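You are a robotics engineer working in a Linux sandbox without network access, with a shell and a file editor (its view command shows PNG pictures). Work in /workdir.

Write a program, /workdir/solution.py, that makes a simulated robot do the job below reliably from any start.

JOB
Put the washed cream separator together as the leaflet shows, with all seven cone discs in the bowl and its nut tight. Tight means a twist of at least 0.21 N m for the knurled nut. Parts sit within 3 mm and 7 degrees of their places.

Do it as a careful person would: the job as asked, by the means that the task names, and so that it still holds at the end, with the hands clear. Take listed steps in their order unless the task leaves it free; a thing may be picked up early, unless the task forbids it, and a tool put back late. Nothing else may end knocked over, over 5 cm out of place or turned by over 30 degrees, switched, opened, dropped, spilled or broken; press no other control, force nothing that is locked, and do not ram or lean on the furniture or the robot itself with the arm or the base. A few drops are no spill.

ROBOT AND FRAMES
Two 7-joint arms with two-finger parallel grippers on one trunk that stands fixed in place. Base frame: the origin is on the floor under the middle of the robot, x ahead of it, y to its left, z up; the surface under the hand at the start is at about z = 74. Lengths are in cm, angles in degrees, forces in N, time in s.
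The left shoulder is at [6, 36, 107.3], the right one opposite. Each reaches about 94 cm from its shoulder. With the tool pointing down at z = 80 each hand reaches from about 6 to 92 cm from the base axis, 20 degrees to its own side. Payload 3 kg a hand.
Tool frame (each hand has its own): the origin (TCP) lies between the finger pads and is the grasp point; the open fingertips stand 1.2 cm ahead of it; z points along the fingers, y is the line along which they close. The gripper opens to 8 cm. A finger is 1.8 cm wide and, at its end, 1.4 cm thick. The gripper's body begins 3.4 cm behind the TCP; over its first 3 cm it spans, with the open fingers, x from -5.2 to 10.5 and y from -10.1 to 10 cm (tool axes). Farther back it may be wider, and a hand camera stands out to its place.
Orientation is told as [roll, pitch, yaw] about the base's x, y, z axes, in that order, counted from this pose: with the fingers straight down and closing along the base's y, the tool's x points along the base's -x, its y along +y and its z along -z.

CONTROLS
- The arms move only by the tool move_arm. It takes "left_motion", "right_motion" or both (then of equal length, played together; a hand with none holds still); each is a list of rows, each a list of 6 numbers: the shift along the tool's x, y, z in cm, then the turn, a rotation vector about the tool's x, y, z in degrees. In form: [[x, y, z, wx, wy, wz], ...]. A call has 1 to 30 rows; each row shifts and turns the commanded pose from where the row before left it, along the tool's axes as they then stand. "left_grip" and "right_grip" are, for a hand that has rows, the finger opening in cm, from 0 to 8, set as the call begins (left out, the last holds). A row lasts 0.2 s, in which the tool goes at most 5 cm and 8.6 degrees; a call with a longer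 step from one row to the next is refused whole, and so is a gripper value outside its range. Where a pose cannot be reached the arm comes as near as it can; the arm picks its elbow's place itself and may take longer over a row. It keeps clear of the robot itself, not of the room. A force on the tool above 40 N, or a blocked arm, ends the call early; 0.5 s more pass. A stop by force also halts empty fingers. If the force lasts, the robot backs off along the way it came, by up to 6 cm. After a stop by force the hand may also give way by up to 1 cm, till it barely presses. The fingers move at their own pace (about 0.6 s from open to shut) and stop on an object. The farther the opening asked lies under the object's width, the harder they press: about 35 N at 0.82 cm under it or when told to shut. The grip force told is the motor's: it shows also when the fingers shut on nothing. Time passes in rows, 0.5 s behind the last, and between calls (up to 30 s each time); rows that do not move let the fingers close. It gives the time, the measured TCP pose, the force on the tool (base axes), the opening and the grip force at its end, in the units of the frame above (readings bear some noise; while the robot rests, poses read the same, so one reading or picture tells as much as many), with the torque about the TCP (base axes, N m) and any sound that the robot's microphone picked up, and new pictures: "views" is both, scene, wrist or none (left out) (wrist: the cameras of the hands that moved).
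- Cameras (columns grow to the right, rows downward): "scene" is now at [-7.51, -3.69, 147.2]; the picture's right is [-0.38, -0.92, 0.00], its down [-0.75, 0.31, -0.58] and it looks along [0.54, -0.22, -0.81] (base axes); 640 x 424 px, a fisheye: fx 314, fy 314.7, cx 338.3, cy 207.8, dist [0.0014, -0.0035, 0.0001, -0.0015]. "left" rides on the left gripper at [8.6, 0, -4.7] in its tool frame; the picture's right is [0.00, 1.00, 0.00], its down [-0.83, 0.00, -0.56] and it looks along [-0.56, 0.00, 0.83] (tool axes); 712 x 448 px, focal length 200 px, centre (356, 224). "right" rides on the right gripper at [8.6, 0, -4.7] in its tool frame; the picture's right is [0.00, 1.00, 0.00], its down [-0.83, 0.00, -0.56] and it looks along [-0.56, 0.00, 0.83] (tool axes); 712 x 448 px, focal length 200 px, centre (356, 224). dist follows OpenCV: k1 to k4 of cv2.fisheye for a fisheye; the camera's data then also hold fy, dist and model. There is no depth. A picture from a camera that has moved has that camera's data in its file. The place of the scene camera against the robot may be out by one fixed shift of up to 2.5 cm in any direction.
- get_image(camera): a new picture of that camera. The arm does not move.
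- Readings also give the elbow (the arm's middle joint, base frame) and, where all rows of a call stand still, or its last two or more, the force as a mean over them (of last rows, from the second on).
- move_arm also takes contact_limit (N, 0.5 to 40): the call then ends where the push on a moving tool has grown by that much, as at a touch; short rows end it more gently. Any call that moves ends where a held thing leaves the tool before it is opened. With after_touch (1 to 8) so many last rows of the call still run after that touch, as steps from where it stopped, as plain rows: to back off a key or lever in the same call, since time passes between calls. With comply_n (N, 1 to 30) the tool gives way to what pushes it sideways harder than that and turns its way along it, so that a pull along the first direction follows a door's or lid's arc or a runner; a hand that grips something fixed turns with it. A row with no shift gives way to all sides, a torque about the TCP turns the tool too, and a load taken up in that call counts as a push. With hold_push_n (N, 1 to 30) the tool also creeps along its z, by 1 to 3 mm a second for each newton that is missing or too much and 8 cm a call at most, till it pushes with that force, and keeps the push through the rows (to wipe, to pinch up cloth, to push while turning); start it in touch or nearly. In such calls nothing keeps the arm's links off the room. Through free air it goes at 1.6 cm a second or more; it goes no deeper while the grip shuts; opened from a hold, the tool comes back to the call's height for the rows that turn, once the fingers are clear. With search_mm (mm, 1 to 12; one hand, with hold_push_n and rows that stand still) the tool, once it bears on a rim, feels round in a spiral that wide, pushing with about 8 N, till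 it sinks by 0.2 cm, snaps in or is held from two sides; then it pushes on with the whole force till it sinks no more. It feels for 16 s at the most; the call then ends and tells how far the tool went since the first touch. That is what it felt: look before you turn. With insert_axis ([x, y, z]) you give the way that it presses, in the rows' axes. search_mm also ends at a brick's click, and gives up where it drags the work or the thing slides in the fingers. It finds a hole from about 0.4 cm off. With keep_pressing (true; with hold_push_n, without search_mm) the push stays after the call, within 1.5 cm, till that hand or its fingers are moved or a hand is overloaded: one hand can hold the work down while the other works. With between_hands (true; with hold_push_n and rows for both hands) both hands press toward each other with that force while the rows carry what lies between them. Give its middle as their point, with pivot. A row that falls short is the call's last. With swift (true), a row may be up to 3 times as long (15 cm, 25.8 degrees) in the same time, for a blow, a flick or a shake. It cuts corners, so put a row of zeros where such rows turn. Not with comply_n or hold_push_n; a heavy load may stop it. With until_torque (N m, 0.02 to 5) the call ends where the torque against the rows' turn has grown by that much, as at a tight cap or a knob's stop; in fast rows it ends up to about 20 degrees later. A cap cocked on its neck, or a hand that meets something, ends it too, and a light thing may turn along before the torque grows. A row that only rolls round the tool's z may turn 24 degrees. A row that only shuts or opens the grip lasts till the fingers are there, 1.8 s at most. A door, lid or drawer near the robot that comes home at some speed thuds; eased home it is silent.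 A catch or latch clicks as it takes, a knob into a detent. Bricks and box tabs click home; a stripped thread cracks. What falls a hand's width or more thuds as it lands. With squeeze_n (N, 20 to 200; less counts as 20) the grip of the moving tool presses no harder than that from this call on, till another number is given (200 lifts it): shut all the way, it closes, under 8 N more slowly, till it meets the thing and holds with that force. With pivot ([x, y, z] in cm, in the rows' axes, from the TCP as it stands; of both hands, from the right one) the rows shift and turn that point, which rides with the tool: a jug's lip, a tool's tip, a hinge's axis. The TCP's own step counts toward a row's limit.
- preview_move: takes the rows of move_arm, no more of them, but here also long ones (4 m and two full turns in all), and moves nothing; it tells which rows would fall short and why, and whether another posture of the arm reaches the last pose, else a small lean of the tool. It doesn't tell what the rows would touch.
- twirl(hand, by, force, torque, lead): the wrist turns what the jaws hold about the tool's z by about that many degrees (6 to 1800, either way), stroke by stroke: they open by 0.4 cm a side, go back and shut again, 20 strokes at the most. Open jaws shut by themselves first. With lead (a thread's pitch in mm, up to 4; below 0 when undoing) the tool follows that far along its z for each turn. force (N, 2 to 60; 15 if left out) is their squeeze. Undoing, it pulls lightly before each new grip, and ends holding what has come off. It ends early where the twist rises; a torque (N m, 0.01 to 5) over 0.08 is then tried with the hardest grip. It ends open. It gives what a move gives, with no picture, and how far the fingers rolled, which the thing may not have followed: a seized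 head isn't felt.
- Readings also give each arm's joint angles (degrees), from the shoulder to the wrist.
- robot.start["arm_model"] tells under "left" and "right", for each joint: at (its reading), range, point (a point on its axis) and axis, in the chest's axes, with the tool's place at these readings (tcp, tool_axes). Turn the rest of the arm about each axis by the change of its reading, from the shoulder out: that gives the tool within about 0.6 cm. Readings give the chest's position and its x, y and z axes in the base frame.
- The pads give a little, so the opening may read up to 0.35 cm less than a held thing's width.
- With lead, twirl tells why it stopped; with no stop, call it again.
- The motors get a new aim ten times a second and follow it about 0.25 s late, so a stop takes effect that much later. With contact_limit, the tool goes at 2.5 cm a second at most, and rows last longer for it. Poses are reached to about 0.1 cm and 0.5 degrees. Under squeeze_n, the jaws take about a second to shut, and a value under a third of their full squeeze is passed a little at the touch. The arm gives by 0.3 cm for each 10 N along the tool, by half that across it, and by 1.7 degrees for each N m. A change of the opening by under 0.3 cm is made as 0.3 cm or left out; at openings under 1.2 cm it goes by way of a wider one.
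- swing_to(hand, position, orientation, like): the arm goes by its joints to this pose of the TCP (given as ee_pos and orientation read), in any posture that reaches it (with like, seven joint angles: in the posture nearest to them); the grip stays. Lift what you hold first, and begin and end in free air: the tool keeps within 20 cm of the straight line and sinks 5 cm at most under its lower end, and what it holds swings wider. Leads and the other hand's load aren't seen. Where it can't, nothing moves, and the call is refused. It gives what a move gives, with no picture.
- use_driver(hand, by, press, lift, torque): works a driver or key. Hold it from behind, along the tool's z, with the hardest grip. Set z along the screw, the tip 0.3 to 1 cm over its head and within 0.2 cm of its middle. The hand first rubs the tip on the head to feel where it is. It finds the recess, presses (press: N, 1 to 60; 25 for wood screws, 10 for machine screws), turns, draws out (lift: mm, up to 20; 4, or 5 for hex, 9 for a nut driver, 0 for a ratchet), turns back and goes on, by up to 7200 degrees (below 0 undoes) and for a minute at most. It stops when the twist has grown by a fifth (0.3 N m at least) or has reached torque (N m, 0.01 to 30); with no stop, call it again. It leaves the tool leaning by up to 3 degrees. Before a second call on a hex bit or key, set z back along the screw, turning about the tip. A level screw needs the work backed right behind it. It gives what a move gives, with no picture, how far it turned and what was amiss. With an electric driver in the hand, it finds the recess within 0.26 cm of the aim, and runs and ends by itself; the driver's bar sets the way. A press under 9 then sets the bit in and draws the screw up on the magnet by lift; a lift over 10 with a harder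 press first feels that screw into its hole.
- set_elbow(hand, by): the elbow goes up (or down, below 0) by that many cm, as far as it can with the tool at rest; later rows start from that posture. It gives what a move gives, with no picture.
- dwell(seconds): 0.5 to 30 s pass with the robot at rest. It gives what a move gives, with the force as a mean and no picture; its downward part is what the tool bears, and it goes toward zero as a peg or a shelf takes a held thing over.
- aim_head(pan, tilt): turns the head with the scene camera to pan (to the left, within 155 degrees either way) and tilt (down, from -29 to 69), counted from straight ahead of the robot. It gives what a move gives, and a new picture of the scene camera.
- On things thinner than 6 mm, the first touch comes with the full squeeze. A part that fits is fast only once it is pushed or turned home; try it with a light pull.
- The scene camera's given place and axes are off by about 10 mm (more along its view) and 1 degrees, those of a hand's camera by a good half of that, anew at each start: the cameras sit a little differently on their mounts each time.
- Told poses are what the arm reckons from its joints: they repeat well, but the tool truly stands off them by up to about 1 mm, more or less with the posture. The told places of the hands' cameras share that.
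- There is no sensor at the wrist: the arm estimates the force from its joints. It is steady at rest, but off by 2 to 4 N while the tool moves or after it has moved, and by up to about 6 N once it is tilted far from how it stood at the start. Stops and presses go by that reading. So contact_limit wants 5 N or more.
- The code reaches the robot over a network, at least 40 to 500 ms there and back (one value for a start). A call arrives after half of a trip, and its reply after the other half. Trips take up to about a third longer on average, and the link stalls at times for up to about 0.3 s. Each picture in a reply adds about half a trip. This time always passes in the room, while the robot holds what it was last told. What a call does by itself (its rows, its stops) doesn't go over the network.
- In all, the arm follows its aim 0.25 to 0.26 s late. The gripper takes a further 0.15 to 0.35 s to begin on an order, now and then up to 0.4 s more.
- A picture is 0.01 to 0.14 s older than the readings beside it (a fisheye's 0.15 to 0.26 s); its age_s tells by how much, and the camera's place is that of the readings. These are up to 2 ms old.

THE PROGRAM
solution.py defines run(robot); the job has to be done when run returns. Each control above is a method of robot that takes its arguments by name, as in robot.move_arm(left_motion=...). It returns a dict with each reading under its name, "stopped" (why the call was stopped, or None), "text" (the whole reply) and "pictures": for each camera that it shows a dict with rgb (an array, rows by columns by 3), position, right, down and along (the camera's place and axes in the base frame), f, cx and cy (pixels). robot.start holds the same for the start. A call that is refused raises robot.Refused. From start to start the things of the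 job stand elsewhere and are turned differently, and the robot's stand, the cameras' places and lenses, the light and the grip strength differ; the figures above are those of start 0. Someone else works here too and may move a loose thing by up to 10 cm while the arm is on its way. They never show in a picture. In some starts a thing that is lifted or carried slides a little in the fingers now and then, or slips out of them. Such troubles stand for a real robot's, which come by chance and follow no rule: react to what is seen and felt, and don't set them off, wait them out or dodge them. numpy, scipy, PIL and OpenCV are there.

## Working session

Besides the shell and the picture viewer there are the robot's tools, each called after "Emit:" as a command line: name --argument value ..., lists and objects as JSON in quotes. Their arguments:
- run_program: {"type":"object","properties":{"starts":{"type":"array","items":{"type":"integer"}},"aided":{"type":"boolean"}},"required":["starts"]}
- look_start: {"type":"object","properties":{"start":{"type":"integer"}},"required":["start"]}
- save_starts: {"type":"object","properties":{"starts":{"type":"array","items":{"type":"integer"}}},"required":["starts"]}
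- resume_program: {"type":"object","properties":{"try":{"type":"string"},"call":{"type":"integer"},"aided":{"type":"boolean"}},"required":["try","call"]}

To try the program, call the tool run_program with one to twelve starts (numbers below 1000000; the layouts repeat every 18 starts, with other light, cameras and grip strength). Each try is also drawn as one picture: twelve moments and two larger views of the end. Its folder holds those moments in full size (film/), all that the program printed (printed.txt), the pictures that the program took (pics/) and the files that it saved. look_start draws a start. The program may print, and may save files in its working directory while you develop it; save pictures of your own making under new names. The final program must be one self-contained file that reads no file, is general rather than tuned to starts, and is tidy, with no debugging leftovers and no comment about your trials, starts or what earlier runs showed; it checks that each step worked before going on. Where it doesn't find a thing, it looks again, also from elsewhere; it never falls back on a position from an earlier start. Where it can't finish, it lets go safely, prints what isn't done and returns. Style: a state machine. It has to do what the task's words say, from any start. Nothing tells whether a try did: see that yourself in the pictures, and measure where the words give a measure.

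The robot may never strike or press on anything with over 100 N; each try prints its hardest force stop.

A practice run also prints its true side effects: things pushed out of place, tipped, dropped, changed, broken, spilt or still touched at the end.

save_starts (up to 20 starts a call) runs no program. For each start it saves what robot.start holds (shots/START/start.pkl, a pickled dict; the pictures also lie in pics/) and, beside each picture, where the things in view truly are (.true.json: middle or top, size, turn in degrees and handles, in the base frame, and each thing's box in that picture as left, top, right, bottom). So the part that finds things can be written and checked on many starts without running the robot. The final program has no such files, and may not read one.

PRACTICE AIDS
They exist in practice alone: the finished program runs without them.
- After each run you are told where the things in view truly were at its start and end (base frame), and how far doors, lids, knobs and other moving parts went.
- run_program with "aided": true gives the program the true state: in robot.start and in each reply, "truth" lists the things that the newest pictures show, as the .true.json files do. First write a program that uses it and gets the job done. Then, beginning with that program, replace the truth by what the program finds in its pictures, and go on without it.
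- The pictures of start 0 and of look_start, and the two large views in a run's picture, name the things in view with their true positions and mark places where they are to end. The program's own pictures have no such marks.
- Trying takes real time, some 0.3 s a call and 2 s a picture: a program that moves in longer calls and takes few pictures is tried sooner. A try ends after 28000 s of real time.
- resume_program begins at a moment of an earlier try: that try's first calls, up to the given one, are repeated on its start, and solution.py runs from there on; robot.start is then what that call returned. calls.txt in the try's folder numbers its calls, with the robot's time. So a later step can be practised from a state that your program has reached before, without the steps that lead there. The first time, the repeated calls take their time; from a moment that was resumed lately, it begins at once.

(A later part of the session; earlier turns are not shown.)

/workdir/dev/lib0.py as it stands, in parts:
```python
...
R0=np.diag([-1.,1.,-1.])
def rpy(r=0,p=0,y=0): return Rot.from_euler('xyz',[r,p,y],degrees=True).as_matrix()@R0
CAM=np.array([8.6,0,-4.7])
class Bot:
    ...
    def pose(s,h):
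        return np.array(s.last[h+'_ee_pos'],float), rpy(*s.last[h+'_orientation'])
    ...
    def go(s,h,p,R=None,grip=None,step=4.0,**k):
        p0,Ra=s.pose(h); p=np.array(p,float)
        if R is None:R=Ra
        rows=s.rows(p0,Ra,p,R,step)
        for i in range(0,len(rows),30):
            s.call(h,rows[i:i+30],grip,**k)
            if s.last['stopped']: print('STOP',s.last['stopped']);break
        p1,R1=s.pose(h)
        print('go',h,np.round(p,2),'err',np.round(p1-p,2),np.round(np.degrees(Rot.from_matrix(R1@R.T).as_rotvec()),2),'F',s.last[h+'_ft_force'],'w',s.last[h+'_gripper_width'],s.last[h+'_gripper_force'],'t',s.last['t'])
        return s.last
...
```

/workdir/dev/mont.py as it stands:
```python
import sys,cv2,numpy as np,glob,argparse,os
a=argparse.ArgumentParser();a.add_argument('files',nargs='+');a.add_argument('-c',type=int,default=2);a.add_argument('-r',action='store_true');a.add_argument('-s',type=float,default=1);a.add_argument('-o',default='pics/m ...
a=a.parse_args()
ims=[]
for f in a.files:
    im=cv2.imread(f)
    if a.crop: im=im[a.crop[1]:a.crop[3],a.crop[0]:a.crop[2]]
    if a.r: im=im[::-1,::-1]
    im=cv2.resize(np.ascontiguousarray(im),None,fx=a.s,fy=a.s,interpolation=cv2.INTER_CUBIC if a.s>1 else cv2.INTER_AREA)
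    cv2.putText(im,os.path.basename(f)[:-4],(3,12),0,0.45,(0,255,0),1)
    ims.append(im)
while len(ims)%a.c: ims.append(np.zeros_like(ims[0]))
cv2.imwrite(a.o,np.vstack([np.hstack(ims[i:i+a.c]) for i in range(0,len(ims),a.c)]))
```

View /workdir/pics/m.png

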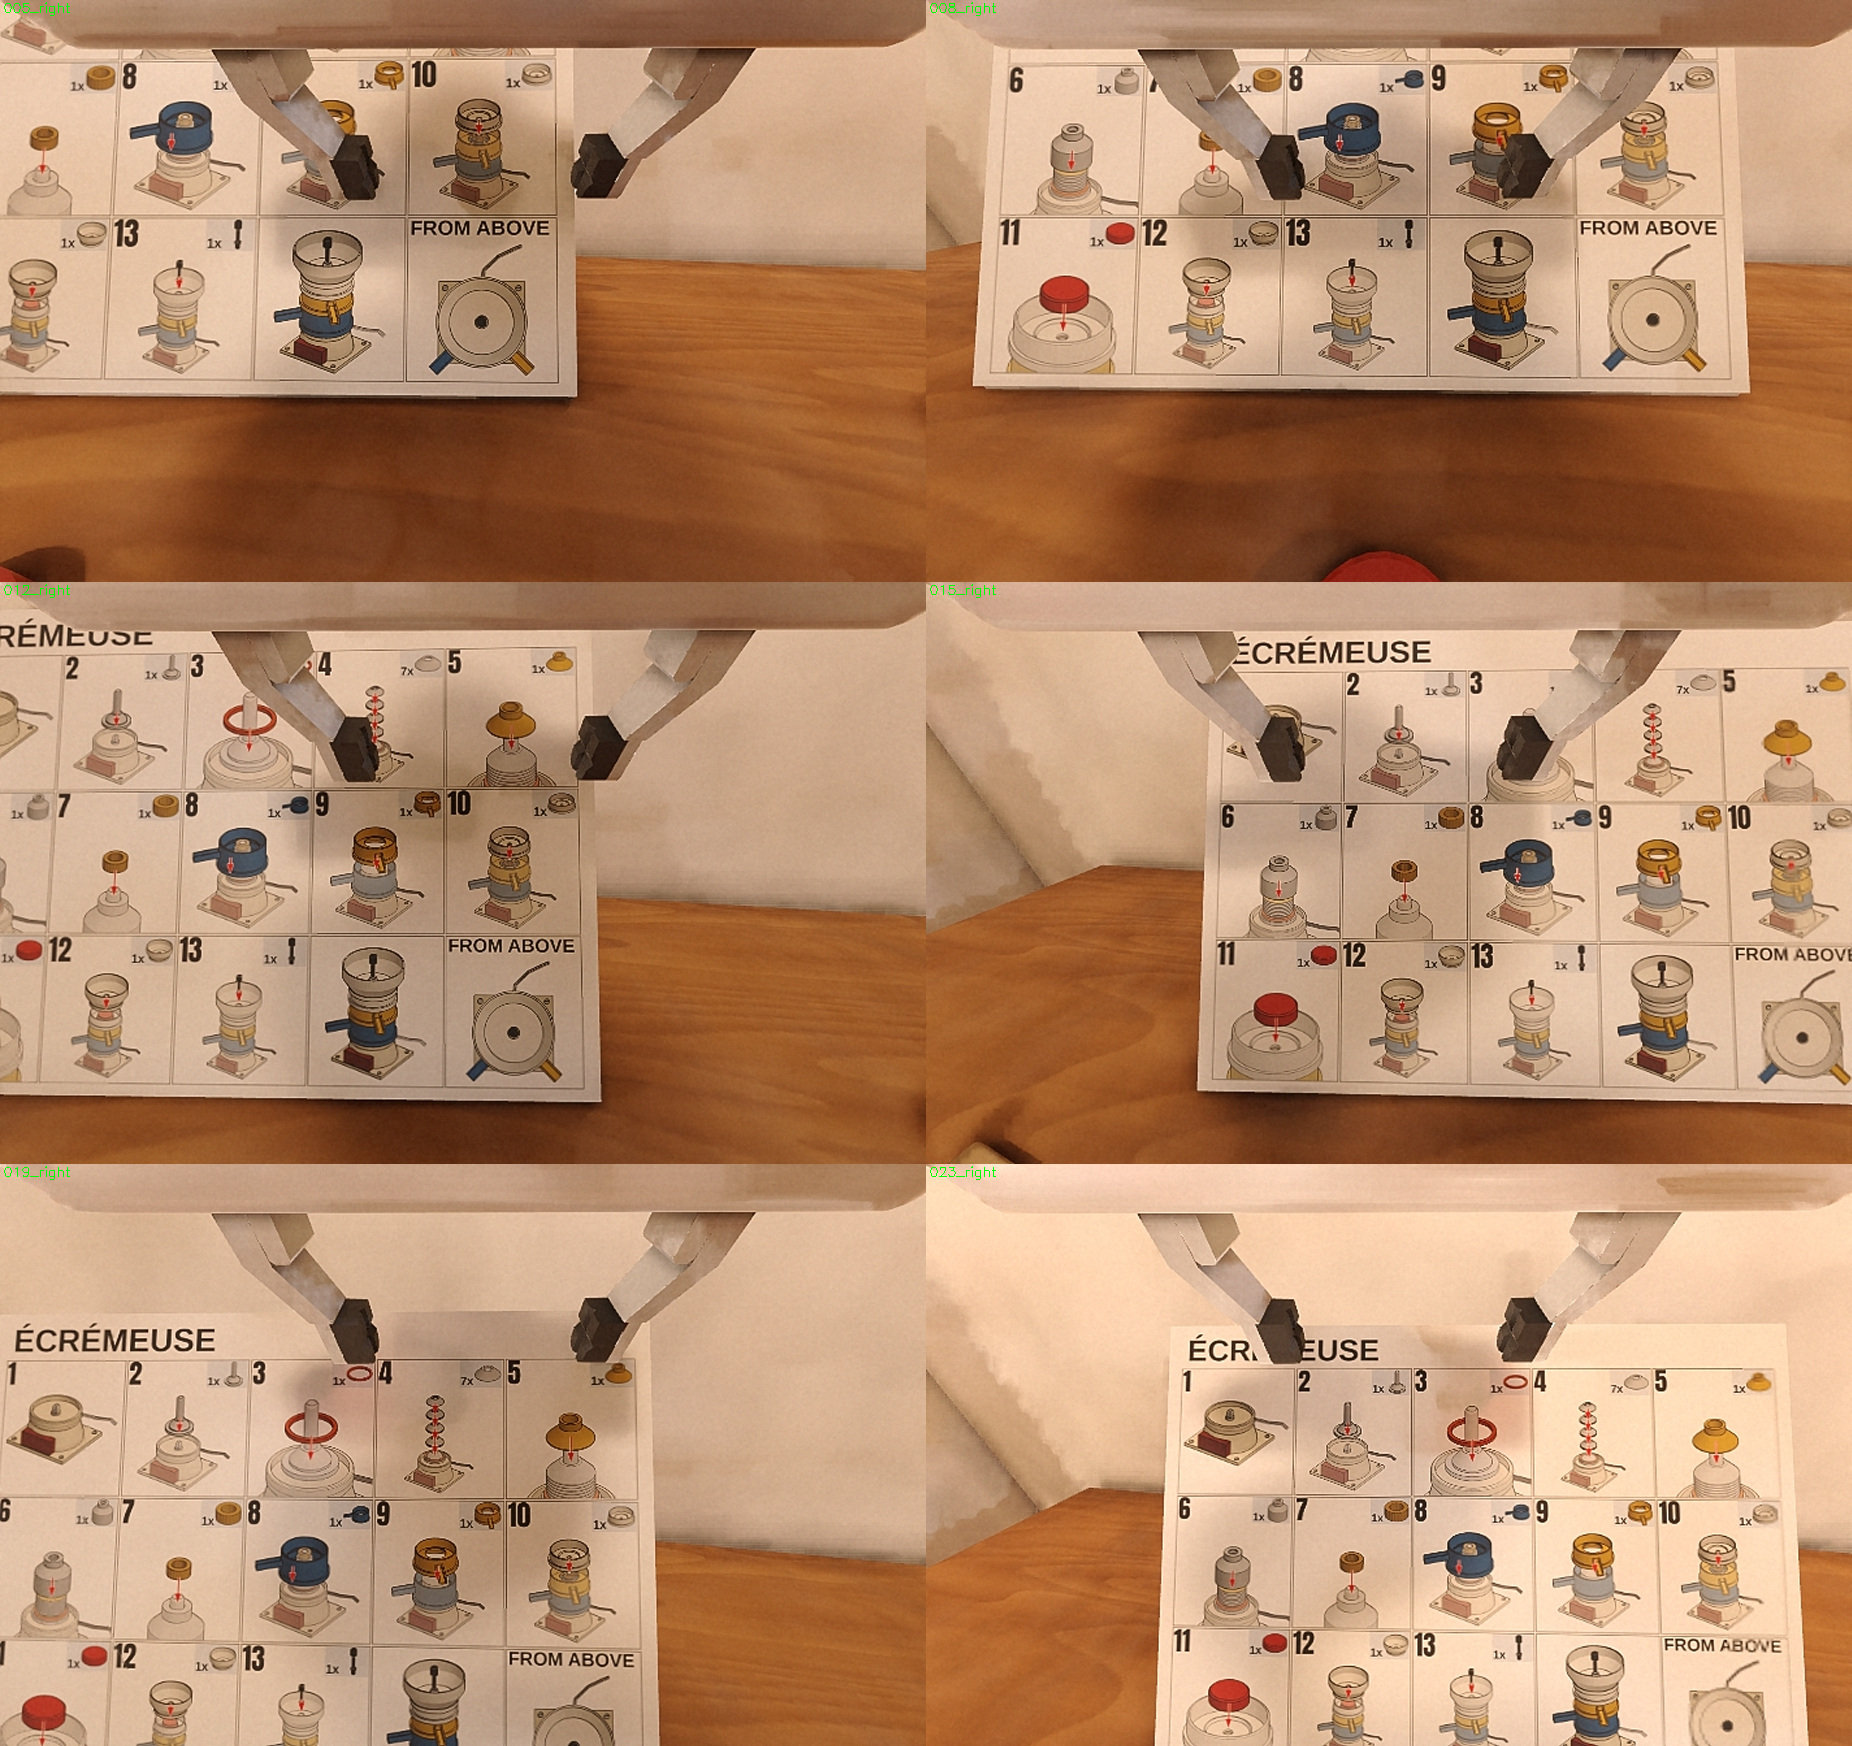

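View /workdir/pics/m2.png

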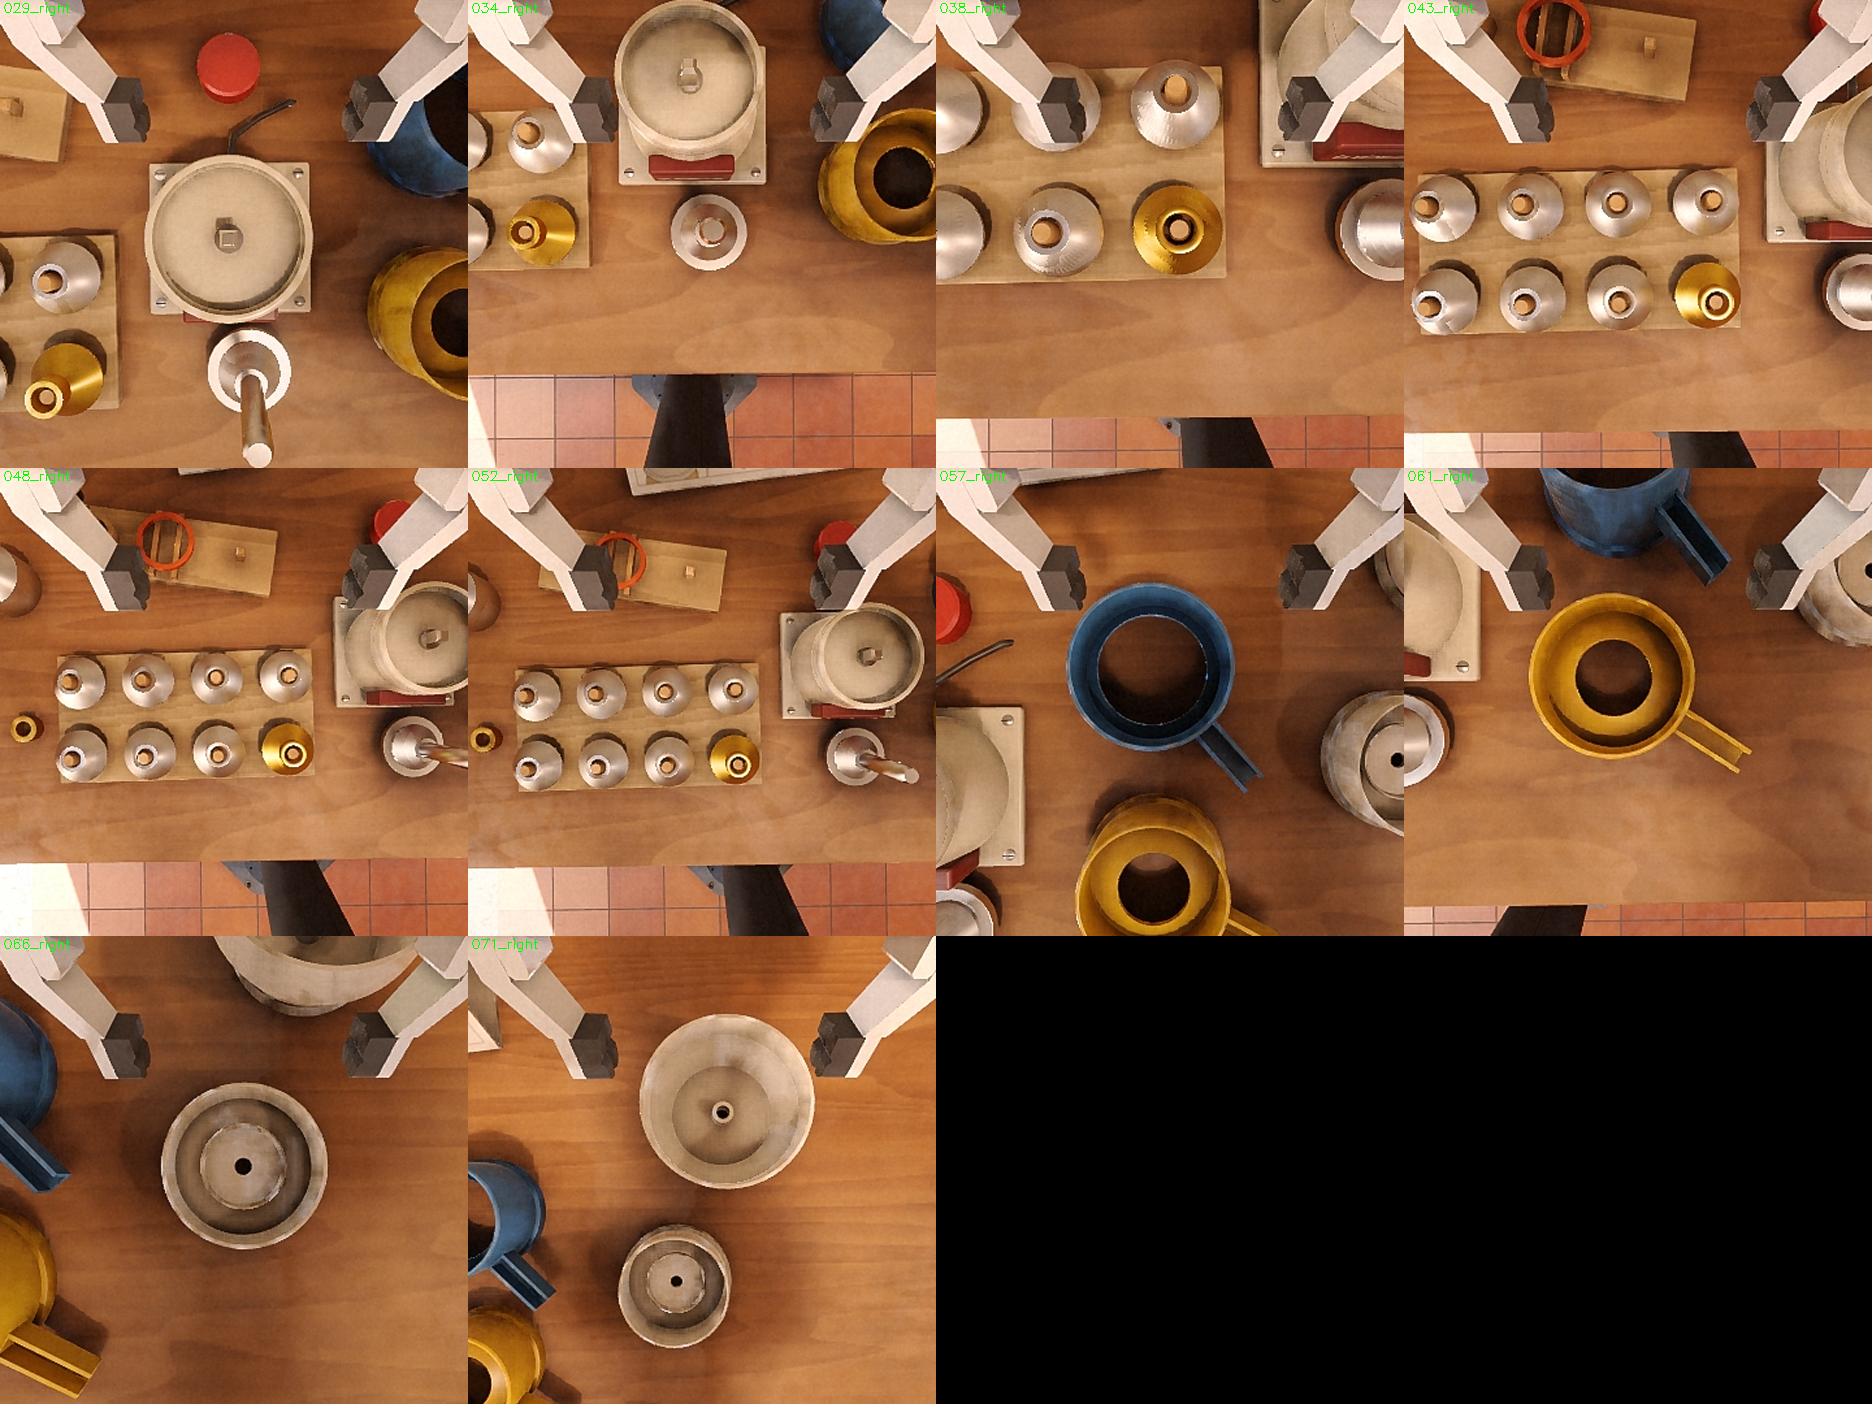

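```bash
cd /workdir; python3 - <<'E'
import cv2,numpy as np
d='runs/004_start1/pics/'
def c(n,x,y,h,s=400):
    im=cv2.imread(d+n+'_right.png')[::-1,::-1]
    return cv2.resize(np.ascontiguousarray(im[y-h:y+h,x-h:x+h]),(s,s),interpolation=cv2.INTER_CUBIC)
f=lambda X,Y:(int(176+X/1.3),int(44+Y/1.3))
a=[c('029',*f(228,238),25),c('034',*f(708-468,232),35),c('029',*f(252,400),58),c('038',*f(1058-936,232),42),c('005',371,232,68),c('052',*f(690-468,570-468),35)]
cv2.imwrite('pics/m.png',np.vstack([np.hstack(a[:3]),np.hstack(a[3:])]))
E
```

```text
(no output)
```

View /workdir/pics/m.png

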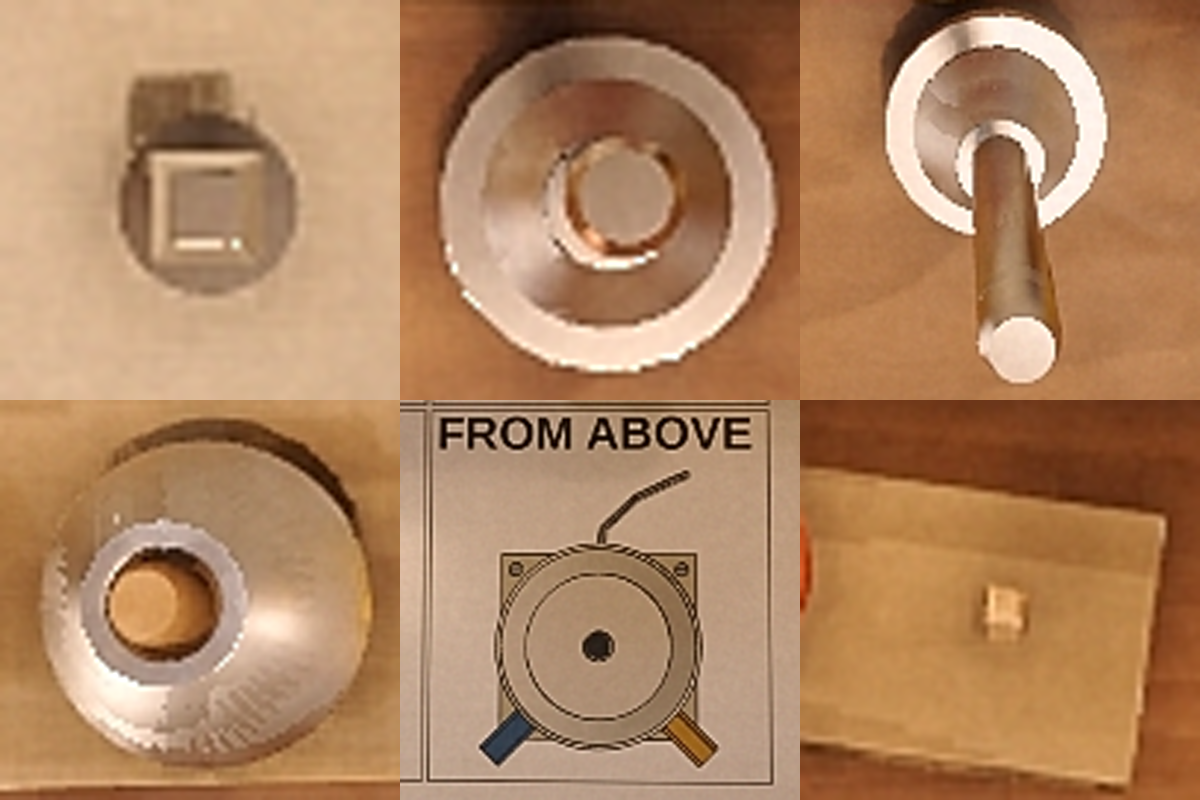

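```bash
cd /workdir; cat > dev/ba.py <<'E'
import cv2,numpy as np,json,glob,sys
from scipy.optimize import least_squares
from scipy.spatial.transform import Rotation as Rot
def load(f):
    j=json.load(open(f[:-4]+'.json')); j['rgb']=cv2.imread(f)[...,::-1].copy()
    R=np.array([j['right'],j['down'],j['along']]).T; u,_,v=np.linalg.svd(R); j['R']=u@v; j['p']=np.array(j['position']); return j
def ba(files,verbose=True):
    P=[load(f) for f in files]
    sift=cv2.SIFT_create(3000,contrastThreshold=0.02,enable_precise_upscale=True)
    m=np.full((448,712),255,np.uint8); m[285:]=0
    K=[sift.detectAndCompute(cv2.cvtColor(p['rgb'],cv2.COLOR_RGB2GRAY),m) for p in P]
    I=[];J=[];A=[];B=[]
    bf=cv2.BFMatcher()
    for i in range(len(P)):
        for j in range(i):
            if np.linalg.norm(P[i]['p']-P[j]['p'])<3 or K[i][1] is None or K[j][1] is None or len(K[j][0])<2: continue
            for a,b in bf.knnMatch(K[i][1],K[j][1],k=2):
                if a.distance<0.7*b.distance: I.append(i);J.append(j);A.append(K[i][0][a.queryIdx].pt);B.append(K[j][0][a.trainIdx].pt)
    I,J,A,B=map(np.array,(I,J,A,B))
    Rs=np.array([p['R'] for p in P]);ps=np.array([p['p'] for p in P]); f0=P[0]['f']
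    def res(x):
        x=np.r_[x,np.zeros(10-len(x))]
        dR=Rot.from_rotvec(np.radians(x[3:6])).as_matrix()
        R=Rs@dR; p=ps+Rs@x[:3]
        def ray(U,k):
            n=(U-[356+x[8],224+x[9]])/(f0+x[6]); n=n*(1+x[7]*(n**2).sum(1,keepdims=True))
            d=np.einsum('nij,nj->ni',R[k],np.c_[n,np.ones(len(n))]); return d/np.linalg.norm(d,axis=1,keepdims=True)
        a=ray(A,I);b=ray(B,J);t=p[I]-p[J]
        return f0*(np.cross(a,b)*t).sum(1)/np.sqrt((np.cross(a,t)**2).sum(1)+(np.cross(b,t)**2).sum(1))
    out=[]
    for n in (6,7,8,10):
        x=np.zeros(n)
        for s in (2,.5,.2): x=least_squares(res,x,loss='cauchy',f_scale=s).x
        r=res(x)
        if verbose: print(n,len(r),(abs(r)<1).sum(),np.median(abs(r)).round(3),x.round(3))
        out.append(x)
    return out
if __name__=='__main__': ba(sys.argv[1:])
E
python3 dev/ba.py runs/004_start1/pics/*right.png;python3 dev/ba.py runs/003_start0/pics/*left.png; python3 - <<'E'
import pickle,numpy as np
for s in range(8):
    d=pickle.load(open(f'/workdir/shots/{s}/start.pkl','rb'))
    for h in ('left','right'):
        p=d['pictures'][h]; print(s,h,np.round(p['position']-d[h+'_ee_pos'],2),p['along'],p['f'],p['cx'],p['cy'],p.get('dist'))
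E
```

```text
6 3120 1629 0.813 [ 1.957 -0.55  -0.774  0.187 -0.252  0.543]
7 3120 1632 0.825 [ 1.973 -0.887 -1.01   0.242 -0.268  0.542  1.163]
8 3120 1628 0.817 [ 1.965 -0.888 -0.908  0.209 -0.266  0.542  0.603 -0.   ]
10 3120 1639 0.788 [-0.812 -0.56  -1.087  0.321 -0.291  0.582  1.277 -0.    -0.662 -1.844]
6 9031 7401 0.298 [-4.275  2.205  1.062 -0.213 -0.296 -0.32 ]
7 9031 9031 0.0 [ 2.93607109e+06 -3.76668487e+06 -8.17682182e+06 -2.37770000e+01
 -1.87620000e+01 -6.62000000e-01  8.83389046e+07]
8 9031 9031 0.0 [ 3.22919138e+06 -4.18930819e+06 -9.06283169e+06 -2.38400000e+01
 -1.86530000e+01 -8.06000000e-01  9.78569700e+07 -5.02585884e+05]
10 9031 9031 0.0 [ 7.02052084e+06 -7.22670530e+04  1.46112337e+06  3.37300000e+00
 -1.00957000e+02 -3.56200000e+00  3.68248203e+07 -8.19710000e+02
  7.75635998e+05  6.95457500e+03]
0 left [-8.62 -0.09  4.77] [ 5.625e-01  3.000e-04 -8.268e-01] 199.8 356.0 224.0 None
0 right [-8.49  0.    4.77] [ 5.622e-01 -1.000e-04 -8.271e-01] 199.8 356.0 224.0 None
1 left [-8.56 -0.1   4.74] [ 5.633e-01 -2.000e-04 -8.263e-01] 199.8 356.0 224.0 None
1 right [-8.54  0.1   4.74] [ 5.623e-01 -4.000e-04 -8.269e-01] 199.8 356.0 224.0 None
2 left [-8.56 -0.12  4.75] [ 5.628e-01  7.000e-04 -8.267e-01] 199.8 356.0 224.0 None
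2 right [-8.52  0.07  4.75] [ 5.617e-01  5.000e-04 -8.274e-01] 199.8 356.0 224.0 None
3 left [-8.65  0.06  4.78] [ 5.627e-01  5.000e-04 -8.267e-01] 199.8 356.0 224.0 None
3 right [-8.57 -0.1   4.76] [ 0.5627  0.0021 -0.8267] 199.8 356.0 224.0 None
4 left [-8.52 -0.08  4.81] [ 0.5612 -0.0018 -0.8276] 199.8 356.0 224.0 None
4 right [-8.56  0.07  4.76] [ 0.563  -0.0016 -0.8265] 199.8 356.0 224.0 None
5 left [-8.62 -0.07  4.74] [ 5.623e-01  1.000e-04 -8.269e-01] 199.8 356.0 224.0 None
5 right [-8.5   0.01  4.74] [ 5.631e-01 -1.000e-04 -8.264e-01] 199.8 356.0 224.0 None
6 left [-8.52 -0.09  4.76] [ 5.611e-01 -2.000e-04 -8.277e-01] 199.8 356.0 224.0 None
6 right [-8.59  0.1   4.77] [ 0.5613 -0.     -0.8276] 199.8 356.0 224.0 None
7 left [-8.65 -0.03  4.73] [ 5.611e-01  2.000e-04 -8.278e-01] 199.8 356.0 224.0 None
7 right [-8.51 -0.07  4.72] [ 5.640e-01 -5.000e-04 -8.258e-01] 199.8 356.0 224.0 None
```

```bash
cd /workdir; df -h . | tail -1; cat > dev/tour.py <<'E'
def run(robot):
    b=Bot(robot)
    b.go('left',[45,55,110])
    D=np.array([56.3,-2.6,80.])
    log=[]
    def look(h,T,pitch,yaw,dist,up=0,twice=False):
        R=rpy(0,pitch,yaw)
        a=np.radians(34.2-up)
        al=R@np.array([-np.sin(a),0,np.cos(a)])
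        p=np.array(T)-dist*al-R@CAM
        p0=b.pose(h)[0]
        z=max(p0[2],p[2],97)
        b.go(h,[p0[0],p0[1],z]); b.go(h,[p[0],p[1],z],R); b.go(h,p,R)
        if twice:
            q=robot.get_image(camera=h)['pictures'][h]; print(q['position'],q['along'],q['age_s'])
        b.last=robot.dwell(seconds=1)
        r=robot.get_image(camera=h); q=r['pictures'][h]
        p,R=b.pose(h)
        print(q['position'],q['along'],np.round(R.T@(q['position']-p),2),np.round(R.T@q['along'],4),[ (t['name'],t['centre'],t['size'],t['foot_top_z']) for t in r['truth'] if not any(k in t['name'] for k in ('disc','spout','float','milk','bowl b','hood','ring'))])
    look('right',D,0,0,18,15,True)
    look('right',D,0,-60,18,15,True)
    look('right',D,0,70,18,15)
    look('right',D,0,140,18,15)
    look('right',D,0,0,30,15)
    look('right',D,25,60,14,0)
    look('right',[45.5,-3.4,78],-45,0,19,0)
    look('right',D,-45,-40,24,0)
    look('right',[45.5,13,77],-45,0,17,0)
    look('right',[48.4,-21,77],-45,20,21,0)
    look('right',[57.7,-37.7,77],-45,-10,21,0)
    look('right',[74,-42,77],-35,-5,24,0)
    b.go('right',b.pose('right')[0]+[0,0,12]); b.go('right',[45,-45,105],rpy())
    look('left',[67.6,22.8,76],0,0,16,15)
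    look('left',[67.6,22.8,76],-15,-10,17,0)
    look('left',[67.6,22.8,76],0,-90,16,15)
    look('left',[63.7,40.6,77],-45,-25,17,0)
    look('left',[63.7,40.6,77],0,0,13,10)
    look('left',[48,40,74.5],0,-30,11,0)
E
sed -i "s/^        print('go'/        if np.abs(p1-p).max()>0.3: print('go'/" dev/lib0.py; cat dev/lib0.py dev/tour.py > solution.py
```

```text
/dev/vda        252G  1.5G   80G   2% /
```

Emit:
run_program --starts '[1]' --aided true

```text
start 1: the program ran to its end; ended at 137 s after 95 calls; force stops 0; side effects: none; picture: runs/005_start1/film.png
truly, at the start (base frame, cm): bowl base middle [45.5, -3.4, 78.6], turned 160.0 degrees; rubber ring middle [67.6, 22.8, 76.1], turned -99.0 degrees; cone disc middle [52.8, 32.0, 77.0], turned -89.0 degrees; cone disc middle [52.9, 24.8, 77.0], turned -89.0 degrees; cone disc middle [53.0, 17.6, 77.0], turned -89.0 degrees; cone disc middle [53.1, 10.4, 77.0], turned -89.0 degrees; cone disc middle [45.2, 31.9, 77.0], turned -89.0 degrees; cone disc middle [45.3, 24.7, 77.0], turned -89.0 degrees; cone disc middle [45.4, 17.5, 77.0], turned -89.0 degrees; necked disc middle [45.5, 10.3, 77.4], turned -89.0 degrees; bowl hood middle [63.7, 40.6, 77.0], turned -91.0 degrees; milk spout middle [62.7, -20.6, 76.8], turned -139.0 degrees; cream spout middle [48.4, -20.9, 76.2], turned -123.0 degrees; float chamber middle [57.7, -37.7, 75.7], turned 90.0 degrees; float middle [69.7, -2.1, 74.8], turned 68.0 degrees; milk vat middle [74.0, -42.3, 77.1], turned -112.0 degrees
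truly, at the end (base frame, cm): bowl base middle [45.5, -3.4, 78.6], turned 160.0 degrees; rubber ring middle [67.6, 22.8, 76.1], turned -99.0 degrees; cone disc middle [52.8, 32.0, 77.0], turned -89.0 degrees; cone disc middle [52.9, 24.8, 77.0], turned -89.0 degrees; cone disc middle [53.0, 17.6, 77.0], turned -89.0 degrees; cone disc middle [53.1, 10.4, 77.0], turned -89.0 degrees; cone disc middle [45.2, 31.9, 77.0], turned -89.0 degrees; cone disc middle [45.3, 24.7, 77.0], turned -89.0 degrees; cone disc middle [45.4, 17.5, 77.0], turned -89.0 degrees; necked disc middle [45.5, 10.3, 77.4], turned -89.0 degrees; bowl hood middle [63.7, 40.6, 77.0], turned -91.0 degrees; milk spout middle [62.7, -20.6, 76.8], turned -139.0 degrees; cream spout middle [48.4, -20.9, 76.2], turned -123.0 degrees; float chamber middle [57.7, -37.7, 75.7], turned 90.0 degrees; float middle [69.7, -2.1, 74.8], turned 68.0 degrees; milk vat middle [74.0, -42.3, 77.1], turned -112.0 degrees
[50.49 -2.5  97.04] [ 5.618e-01 -5.000e-04 -8.273e-01] 0.112
[50.5  -2.51 97.06] [ 5.620e-01 -5.000e-04 -8.272e-01] [ 8.53  0.1  -4.76] [-5.620e-01 -5.000e-04  8.272e-01] []
[53.33  2.6  96.9 ] [ 0.2818 -0.4891 -0.8255] 0.105
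[53.33  2.6  96.92] [ 0.2817 -0.4891 -0.8255] [ 8.64  0.08 -4.75] [-5.630e-01 -2.000e-04  8.265e-01] []
[54.29 -8.12 97.12] [ 0.1963  0.5269 -0.8269] [ 8.47 -0.02 -4.77] [-5.623e-01  1.000e-04  8.269e-01] []
[60.87 -6.34 97.  ] [-0.4366  0.3661 -0.8218] [ 8.54 -0.11 -4.75] [-0.5626 -0.0013  0.8267] []
[ 46.5   -2.53 108.41] [ 0.5601  0.0047 -0.8285] [ 8.54  0.09 -4.75] [-5.630e-01  3.000e-04  8.265e-01] []
[55.17 -4.33 93.83] [ 0.0826  0.1364 -0.9872] [ 8.46  0.02 -4.82] [-5.631e-01 -2.000e-04  8.264e-01] []
[26.81 -3.31 81.6 ] [ 0.9824 -0.0046 -0.1869] [ 8.55  0.09 -4.72] [-0.5625  0.      0.8268] []
[38.42 12.64 84.48] [ 0.7537 -0.6318 -0.1814] [ 8.59  0.11 -4.77] [-5.628e-01  8.000e-04  8.267e-01] []
[28.9  12.97 80.28] [ 0.982   0.0014 -0.1888] [ 8.53  0.08 -4.72] [-5.623e-01  6.000e-04  8.269e-01] []
go right [ 37.85 -24.84  97.  ] err [ 0.05  8.21 -0.14] [ 0.26 -0.34 -4.36] F [-0.4, 1.7, -1.3] w 8.01 0.0 t 71.5
go right [ 37.85 -24.84  83.69] err [1.000e-02 6.980e+00 1.104e+01] [ 0.27  0.09 -3.52] F [-2.3, 0.0, 1.2] w 8.01 0.1 t 72.4
[ 28.88 -20.48  92.04] [ 0.9421  0.2781 -0.1876] [ 8.51  0.07 -4.72] [-5.634e-01 -1.000e-04  8.263e-01] []
[ 37.35 -34.    80.97] [ 0.9679 -0.1684 -0.1866] [ 8.54  0.09 -4.73] [-5.627e-01  5.000e-04  8.266e-01] []
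go right [ 46.58 -35.7   97.  ] err [ 0.07  0.03 -3.  ] [-0.04  0.21 -0.07] F [-2.0, 1.2, -1.8] w 8.01 0.1 t 82.3
[ 51.68 -39.95  85.67] [ 0.9315 -0.0832 -0.3541] [ 8.54  0.09 -4.75] [-5.630e-01  5.000e-04  8.265e-01] []
[62.49 22.64 91.1 ] [ 5.631e-01  1.000e-04 -8.264e-01] [ 8.56 -0.11 -4.76] [-5.631e-01  1.000e-04  8.264e-01] []
[54.86 25.06 87.11] [ 0.7471 -0.1346 -0.6509] [ 8.54 -0.09 -4.73] [-5.619e-01  1.000e-04  8.272e-01] []
[67.72 27.91 91.13] [-0.002  -0.5648 -0.8253] [ 8.49  0.05 -4.76] [-0.5619 -0.      0.8273] []
[48.51 47.5  80.3 ] [ 0.8895 -0.4154 -0.1908] [ 8.48 -0.07 -4.73] [-0.5622  0.0009  0.8271] []
[58.45 40.48 88.85] [ 0.5648  0.0029 -0.8252] [ 8.54 -0.08 -4.77] [-5.634e-01 -5.000e-04  8.262e-01] []
[42.67 43.06 83.63] [ 0.4874 -0.2835 -0.8258] [ 8.52 -0.05 -4.76] [-5.624e-01 -8.000e-04  8.268e-01] []
```

```bash
cd /workdir; F=($(ls runs/005_start1/pics/*right.png)); L=($(ls runs/005_start1/pics/*left.png)); echo ${F[@]##*/} ${L[@]##*/}; python3 dev/ba.py ${F[@]:2:1} ${F[@]:4}; python3 dev/mont.py ${F[@]:9:3} ${F[@]:13:2} ${F[2]} ${L[@]:1:6} -c 4 -r -s 1.7 --crop 216 104 496 304
```

```text
000_right.png 006_right.png 008_right.png 013_right.png 015_right.png 021_right.png 027_right.png 033_right.png 039_right.png 045_right.png 051_right.png 057_right.png 064_right.png 070_right.png 076_right.png 000_left.png 085_left.png 092_left.png 098_left.png 104_left.png 110_left.png 116_left.png
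6 627 215 7.415 [ 0.757 -0.327 -0.693 -0.03  -0.573  0.446]
7 627 215 7.43 [ 0.756 -0.328 -0.667 -0.022 -0.574  0.448 -0.191]
8 627 217 7.533 [ 0.753 -0.312 -0.512 -0.013 -0.565  0.446 -0.783  0.002]
10 627 219 7.486 [ 0.758 -0.278 -0.57  -0.365 -0.525  0.427 -0.389  0.002  0.157  1.354]
```

View /workdir/pics/m.png

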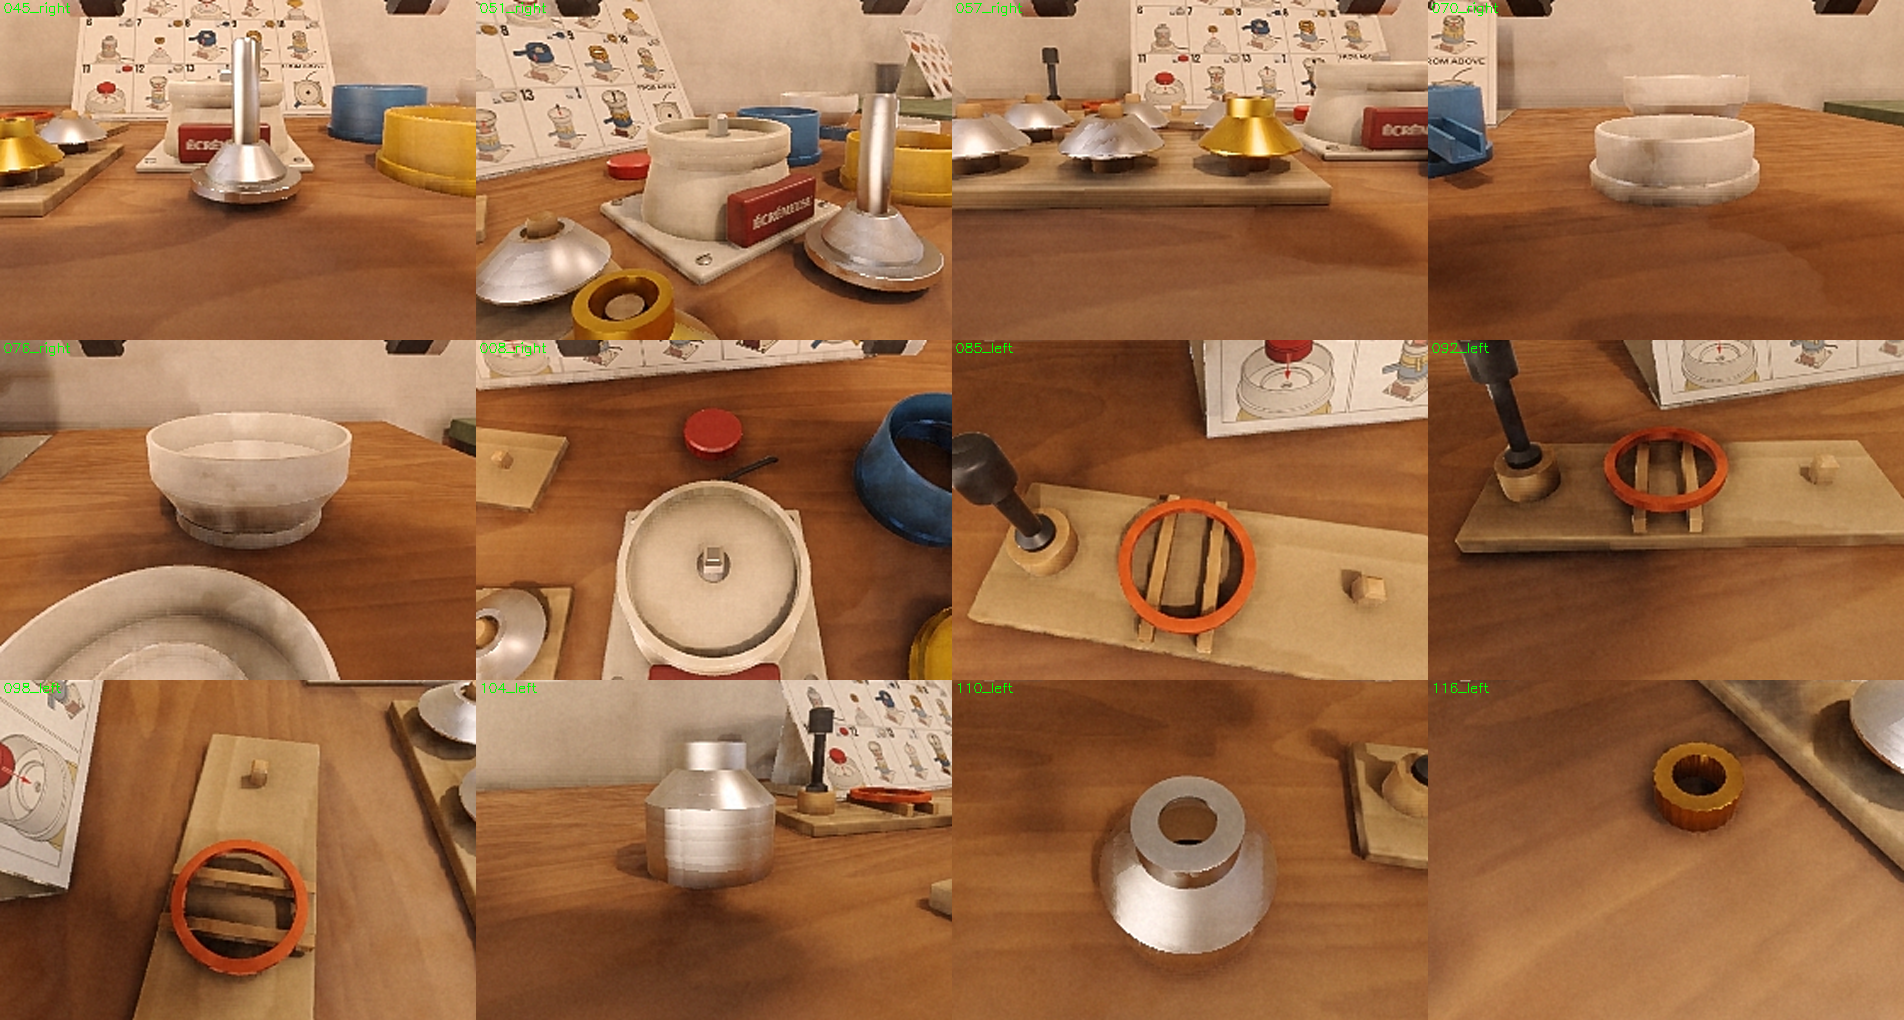

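```bash
cd /workdir; cat > dev/vis0.py <<'E'
import cv2,numpy as np,json,glob
from scipy.spatial.transform import Rotation as Rot
def turn(v): return Rot.from_rotvec(v).as_matrix()
class Mount:
    def __init__(s,x=None):
        x=np.zeros(6) if x is None else np.array(x,float)
        s.shift=x[:3].copy(); s.turn=turn(np.radians(x[3:]))
    def vec(s): return np.r_[s.shift,np.degrees(Rot.from_matrix(s.turn).as_rotvec())]
def sample(im,uv):
    sh=uv.shape[:-1]; u=uv.reshape(-1,2).astype(np.float32); n=len(u); w=512
    u=np.vstack([u,np.zeros((-n%w,2),np.float32)]).reshape(-1,w,2)
    o=cv2.remap(im,u,None,cv2.INTER_LINEAR,borderMode=cv2.BORDER_CONSTANT)
    return o.reshape(u.shape[0]*w,-1)[:n].reshape(sh+im.shape[2:])
class View:
    def __init__(s,f,mount):
        j=json.load(open(f[:-4]+'.json')); s.name=f; s.rgb=cv2.imread(f)[...,::-1].copy()
        R=np.array([j['right'],j['down'],j['along']]).T; u,_,v=np.linalg.svd(R); s.R0=u@v; s.p0=np.array(j['position']); s.f=j['f']; s.c=np.array([j['cx']-.5,j['cy']-.5]); s.mount=mount
        s.im=cv2.GaussianBlur(s.rgb.astype(np.float32),(0,0),0.7)
        s.free=np.ones(s.rgb.shape[:2],np.float32); s.free[285:,:300]=0; s.free[285:,405:]=0; s.free[400:]=0
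    @property
    def R(s): return s.R0@s.mount.turn
    @property
    def p(s): return s.p0+s.R0@s.mount.shift
    def project(s,P):
        Q=(P-s.p)@s.R; return s.f*Q[...,:2]/np.maximum(Q[...,2:],.5)+s.c
    def at(s,uv,z):
        d=s.R@np.r_[(np.array(uv)-s.c)/s.f,1]; return s.p+d*(z-s.p[2])/d[2]
def rzmap(views,xy,rmax,z0,z1,res=.03):
    r=np.arange(.2,rmax,res); z=np.arange(z1,z0,-res); a=np.linspace(0,2*np.pi,48,endpoint=False)
    S=np.zeros((len(z),len(r)))
    for v in views:
        gx=cv2.Sobel(v.im,cv2.CV_32F,1,0)/8; gy=cv2.Sobel(v.im,cv2.CV_32F,0,1)/8
        xx,yy,xy_=(gx*gx).sum(2),(gy*gy).sum(2),(gx*gy).sum(2); m=np.sqrt(xx+yy)+1e-3
        F=np.dstack([xx-yy,2*xy_])/(m*(m+25))[...,None]*v.free[...,None]
        P=np.stack(np.broadcast_arrays(xy[0]+r[None,:,None]*np.cos(a),xy[1]+r[None,:,None]*np.sin(a),z[:,None,None]),-1)
        u=v.project(P); t=np.roll(u,1,2)-np.roll(u,-1,2); ph=2*np.arctan2(t[...,1],t[...,0])
        f=sample(F.astype(np.float32),u); S-=(f[...,0]*np.cos(ph)+f[...,1]*np.sin(ph)).mean(2)
    return r,z,S/len(views)
def section(v,xy,rmax,z0,z1,res=.02):
    d=np.r_[np.array(xy)-v.p[:2],0]; d/=np.linalg.norm(d); s=np.array([d[1],-d[0],0])
    r=np.arange(-rmax,rmax,res); z=np.arange(z1,z0,-res)
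    P=np.r_[xy,0]+r[None,:,None]*s+z[:,None,None]*np.array([0,0,1])
    im=cv2.remap(v.rgb,v.project(P).astype(np.float32),None,cv2.INTER_CUBIC)
    for a in range(-int(rmax),int(rmax)+1):
        for b in range(int(z0)+1,int(z1)+1): cv2.circle(im,(int((a+rmax)/res),int((z1-b)/res)),2 if a==0 or b==74 else 1,(0,255,0),-1)
    return im
E
cat > dev/t1.py <<'E'
import sys; sys.path.insert(0,'dev')
from vis0 import *
import ba
F=sorted(glob.glob('runs/005_start1/pics/*right.png')); F4=sorted(glob.glob('runs/004_start1/pics/*right.png')); L=sorted(glob.glob('runs/005_start1/pics/*left.png'))
ba.ba(F[2:3]+F[4:]+F4[1:]); ba.ba(L)
E
python3 dev/t1.py
```

```text
6 5543 2397 5.453 [ 0.609 -0.343 -0.783  0.046 -0.255  0.545]
7 5543 2393 5.458 [ 0.618 -0.344 -0.73   0.057 -0.264  0.539 -0.447]
8 5543 2388 5.466 [ 0.617 -0.338 -0.749  0.057 -0.265  0.538 -0.477 -0.001]
10 5543 2404 5.522 [ 0.586 -0.369 -0.788  0.202 -0.312  0.528 -0.01  -0.001 -0.503 -0.817]
6 111 32 10.719 [-0.089  0.492 -0.49   1.303  0.462 -1.745]
7 111 27 9.184 [ 1.594  2.755 -4.341  2.642 -2.894 -2.534 36.669]
8 111 111 0.0 [ 1.67919642e+07  3.39973725e+06  1.33245980e+06 -3.94680000e+01
 -9.10620000e+01  5.25110000e+01  5.46256524e+07 -6.17827019e+06]
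10 111 111 0.0 [ 2.17089288e+07  1.08012092e+07 -1.16057138e+07  2.71190000e+01
  3.66100000e+01  1.85000000e+00 -2.56339730e+04  1.07096178e+05
  4.96889952e+07  1.35804843e+07]
```

```bash
cd /workdir; cat > dev/t1.py <<'E'
import sys; sys.path.insert(0,'dev')
from vis0 import *
M=Mount([.72,-.33,-.72,0,-.5,.5]); ML=Mount()
V=lambda n,r='005':View(f'runs/{r}_start1/pics/{n:03d}_right.png',M)
VL=lambda n,r='005':View(f'runs/{r}_start1/pics/{n:03d}_left.png',ML)
def tri(obs):
    A=np.zeros((3,3));b=np.zeros(3)
    for v,uv in obs:
        d=v.at(uv,0)-v.p; d/=np.linalg.norm(d); Q=np.eye(3)-np.outer(d,d); A+=Q; b+=Q@v.p
    return np.linalg.solve(A,b)
m=lambda X,Y:(495.5-(X%476+.5)/1.7,303.5-(Y%340+.5)/1.7)
S=tri([(V(51),m(720,115)),(V(8),m(713,554))]); print('spindle',S)
print('stopper',tri([(VL(104),m(822,708)),(VL(85),m(975,458))]))
def pad(ims):
    h=max(i.shape[0] for i in ims); return np.hstack([np.pad(i,((h-i.shape[0],0),(0,4),(0,0))) for i in ims])
r1=pad([section(V(45),(45.5,-3.4),4,73,84,.025),section(V(51),S[:2],7,73,83,.025),section(V(57),(45.5,10.3),3.2,74,80,.015),section(V(57),(45.4,17.5),3.2,74,80,.015)])
r2=pad([section(V(70),(57.7,-37.7),6,73,79,.025),section(V(76),(74,-42.3),7.5,73,82,.025),section(VL(104),(63.7,40.6),4,73,82,.025),section(V(57),(66.6,29.5),3,74,84,.025)])
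w=max(r1.shape[1],r2.shape[1])
cv2.imwrite('pics/m.png',np.vstack([np.pad(r,((0,4),(0,w-r.shape[1]),(0,0))) for r in (r1,r2)])[...,::-1])
E
python3 dev/t1.py
```

```text
spindle [55.99073219 -1.93865733 81.40400768]
stopper [68.68326064 29.12891368 83.16991193]
```

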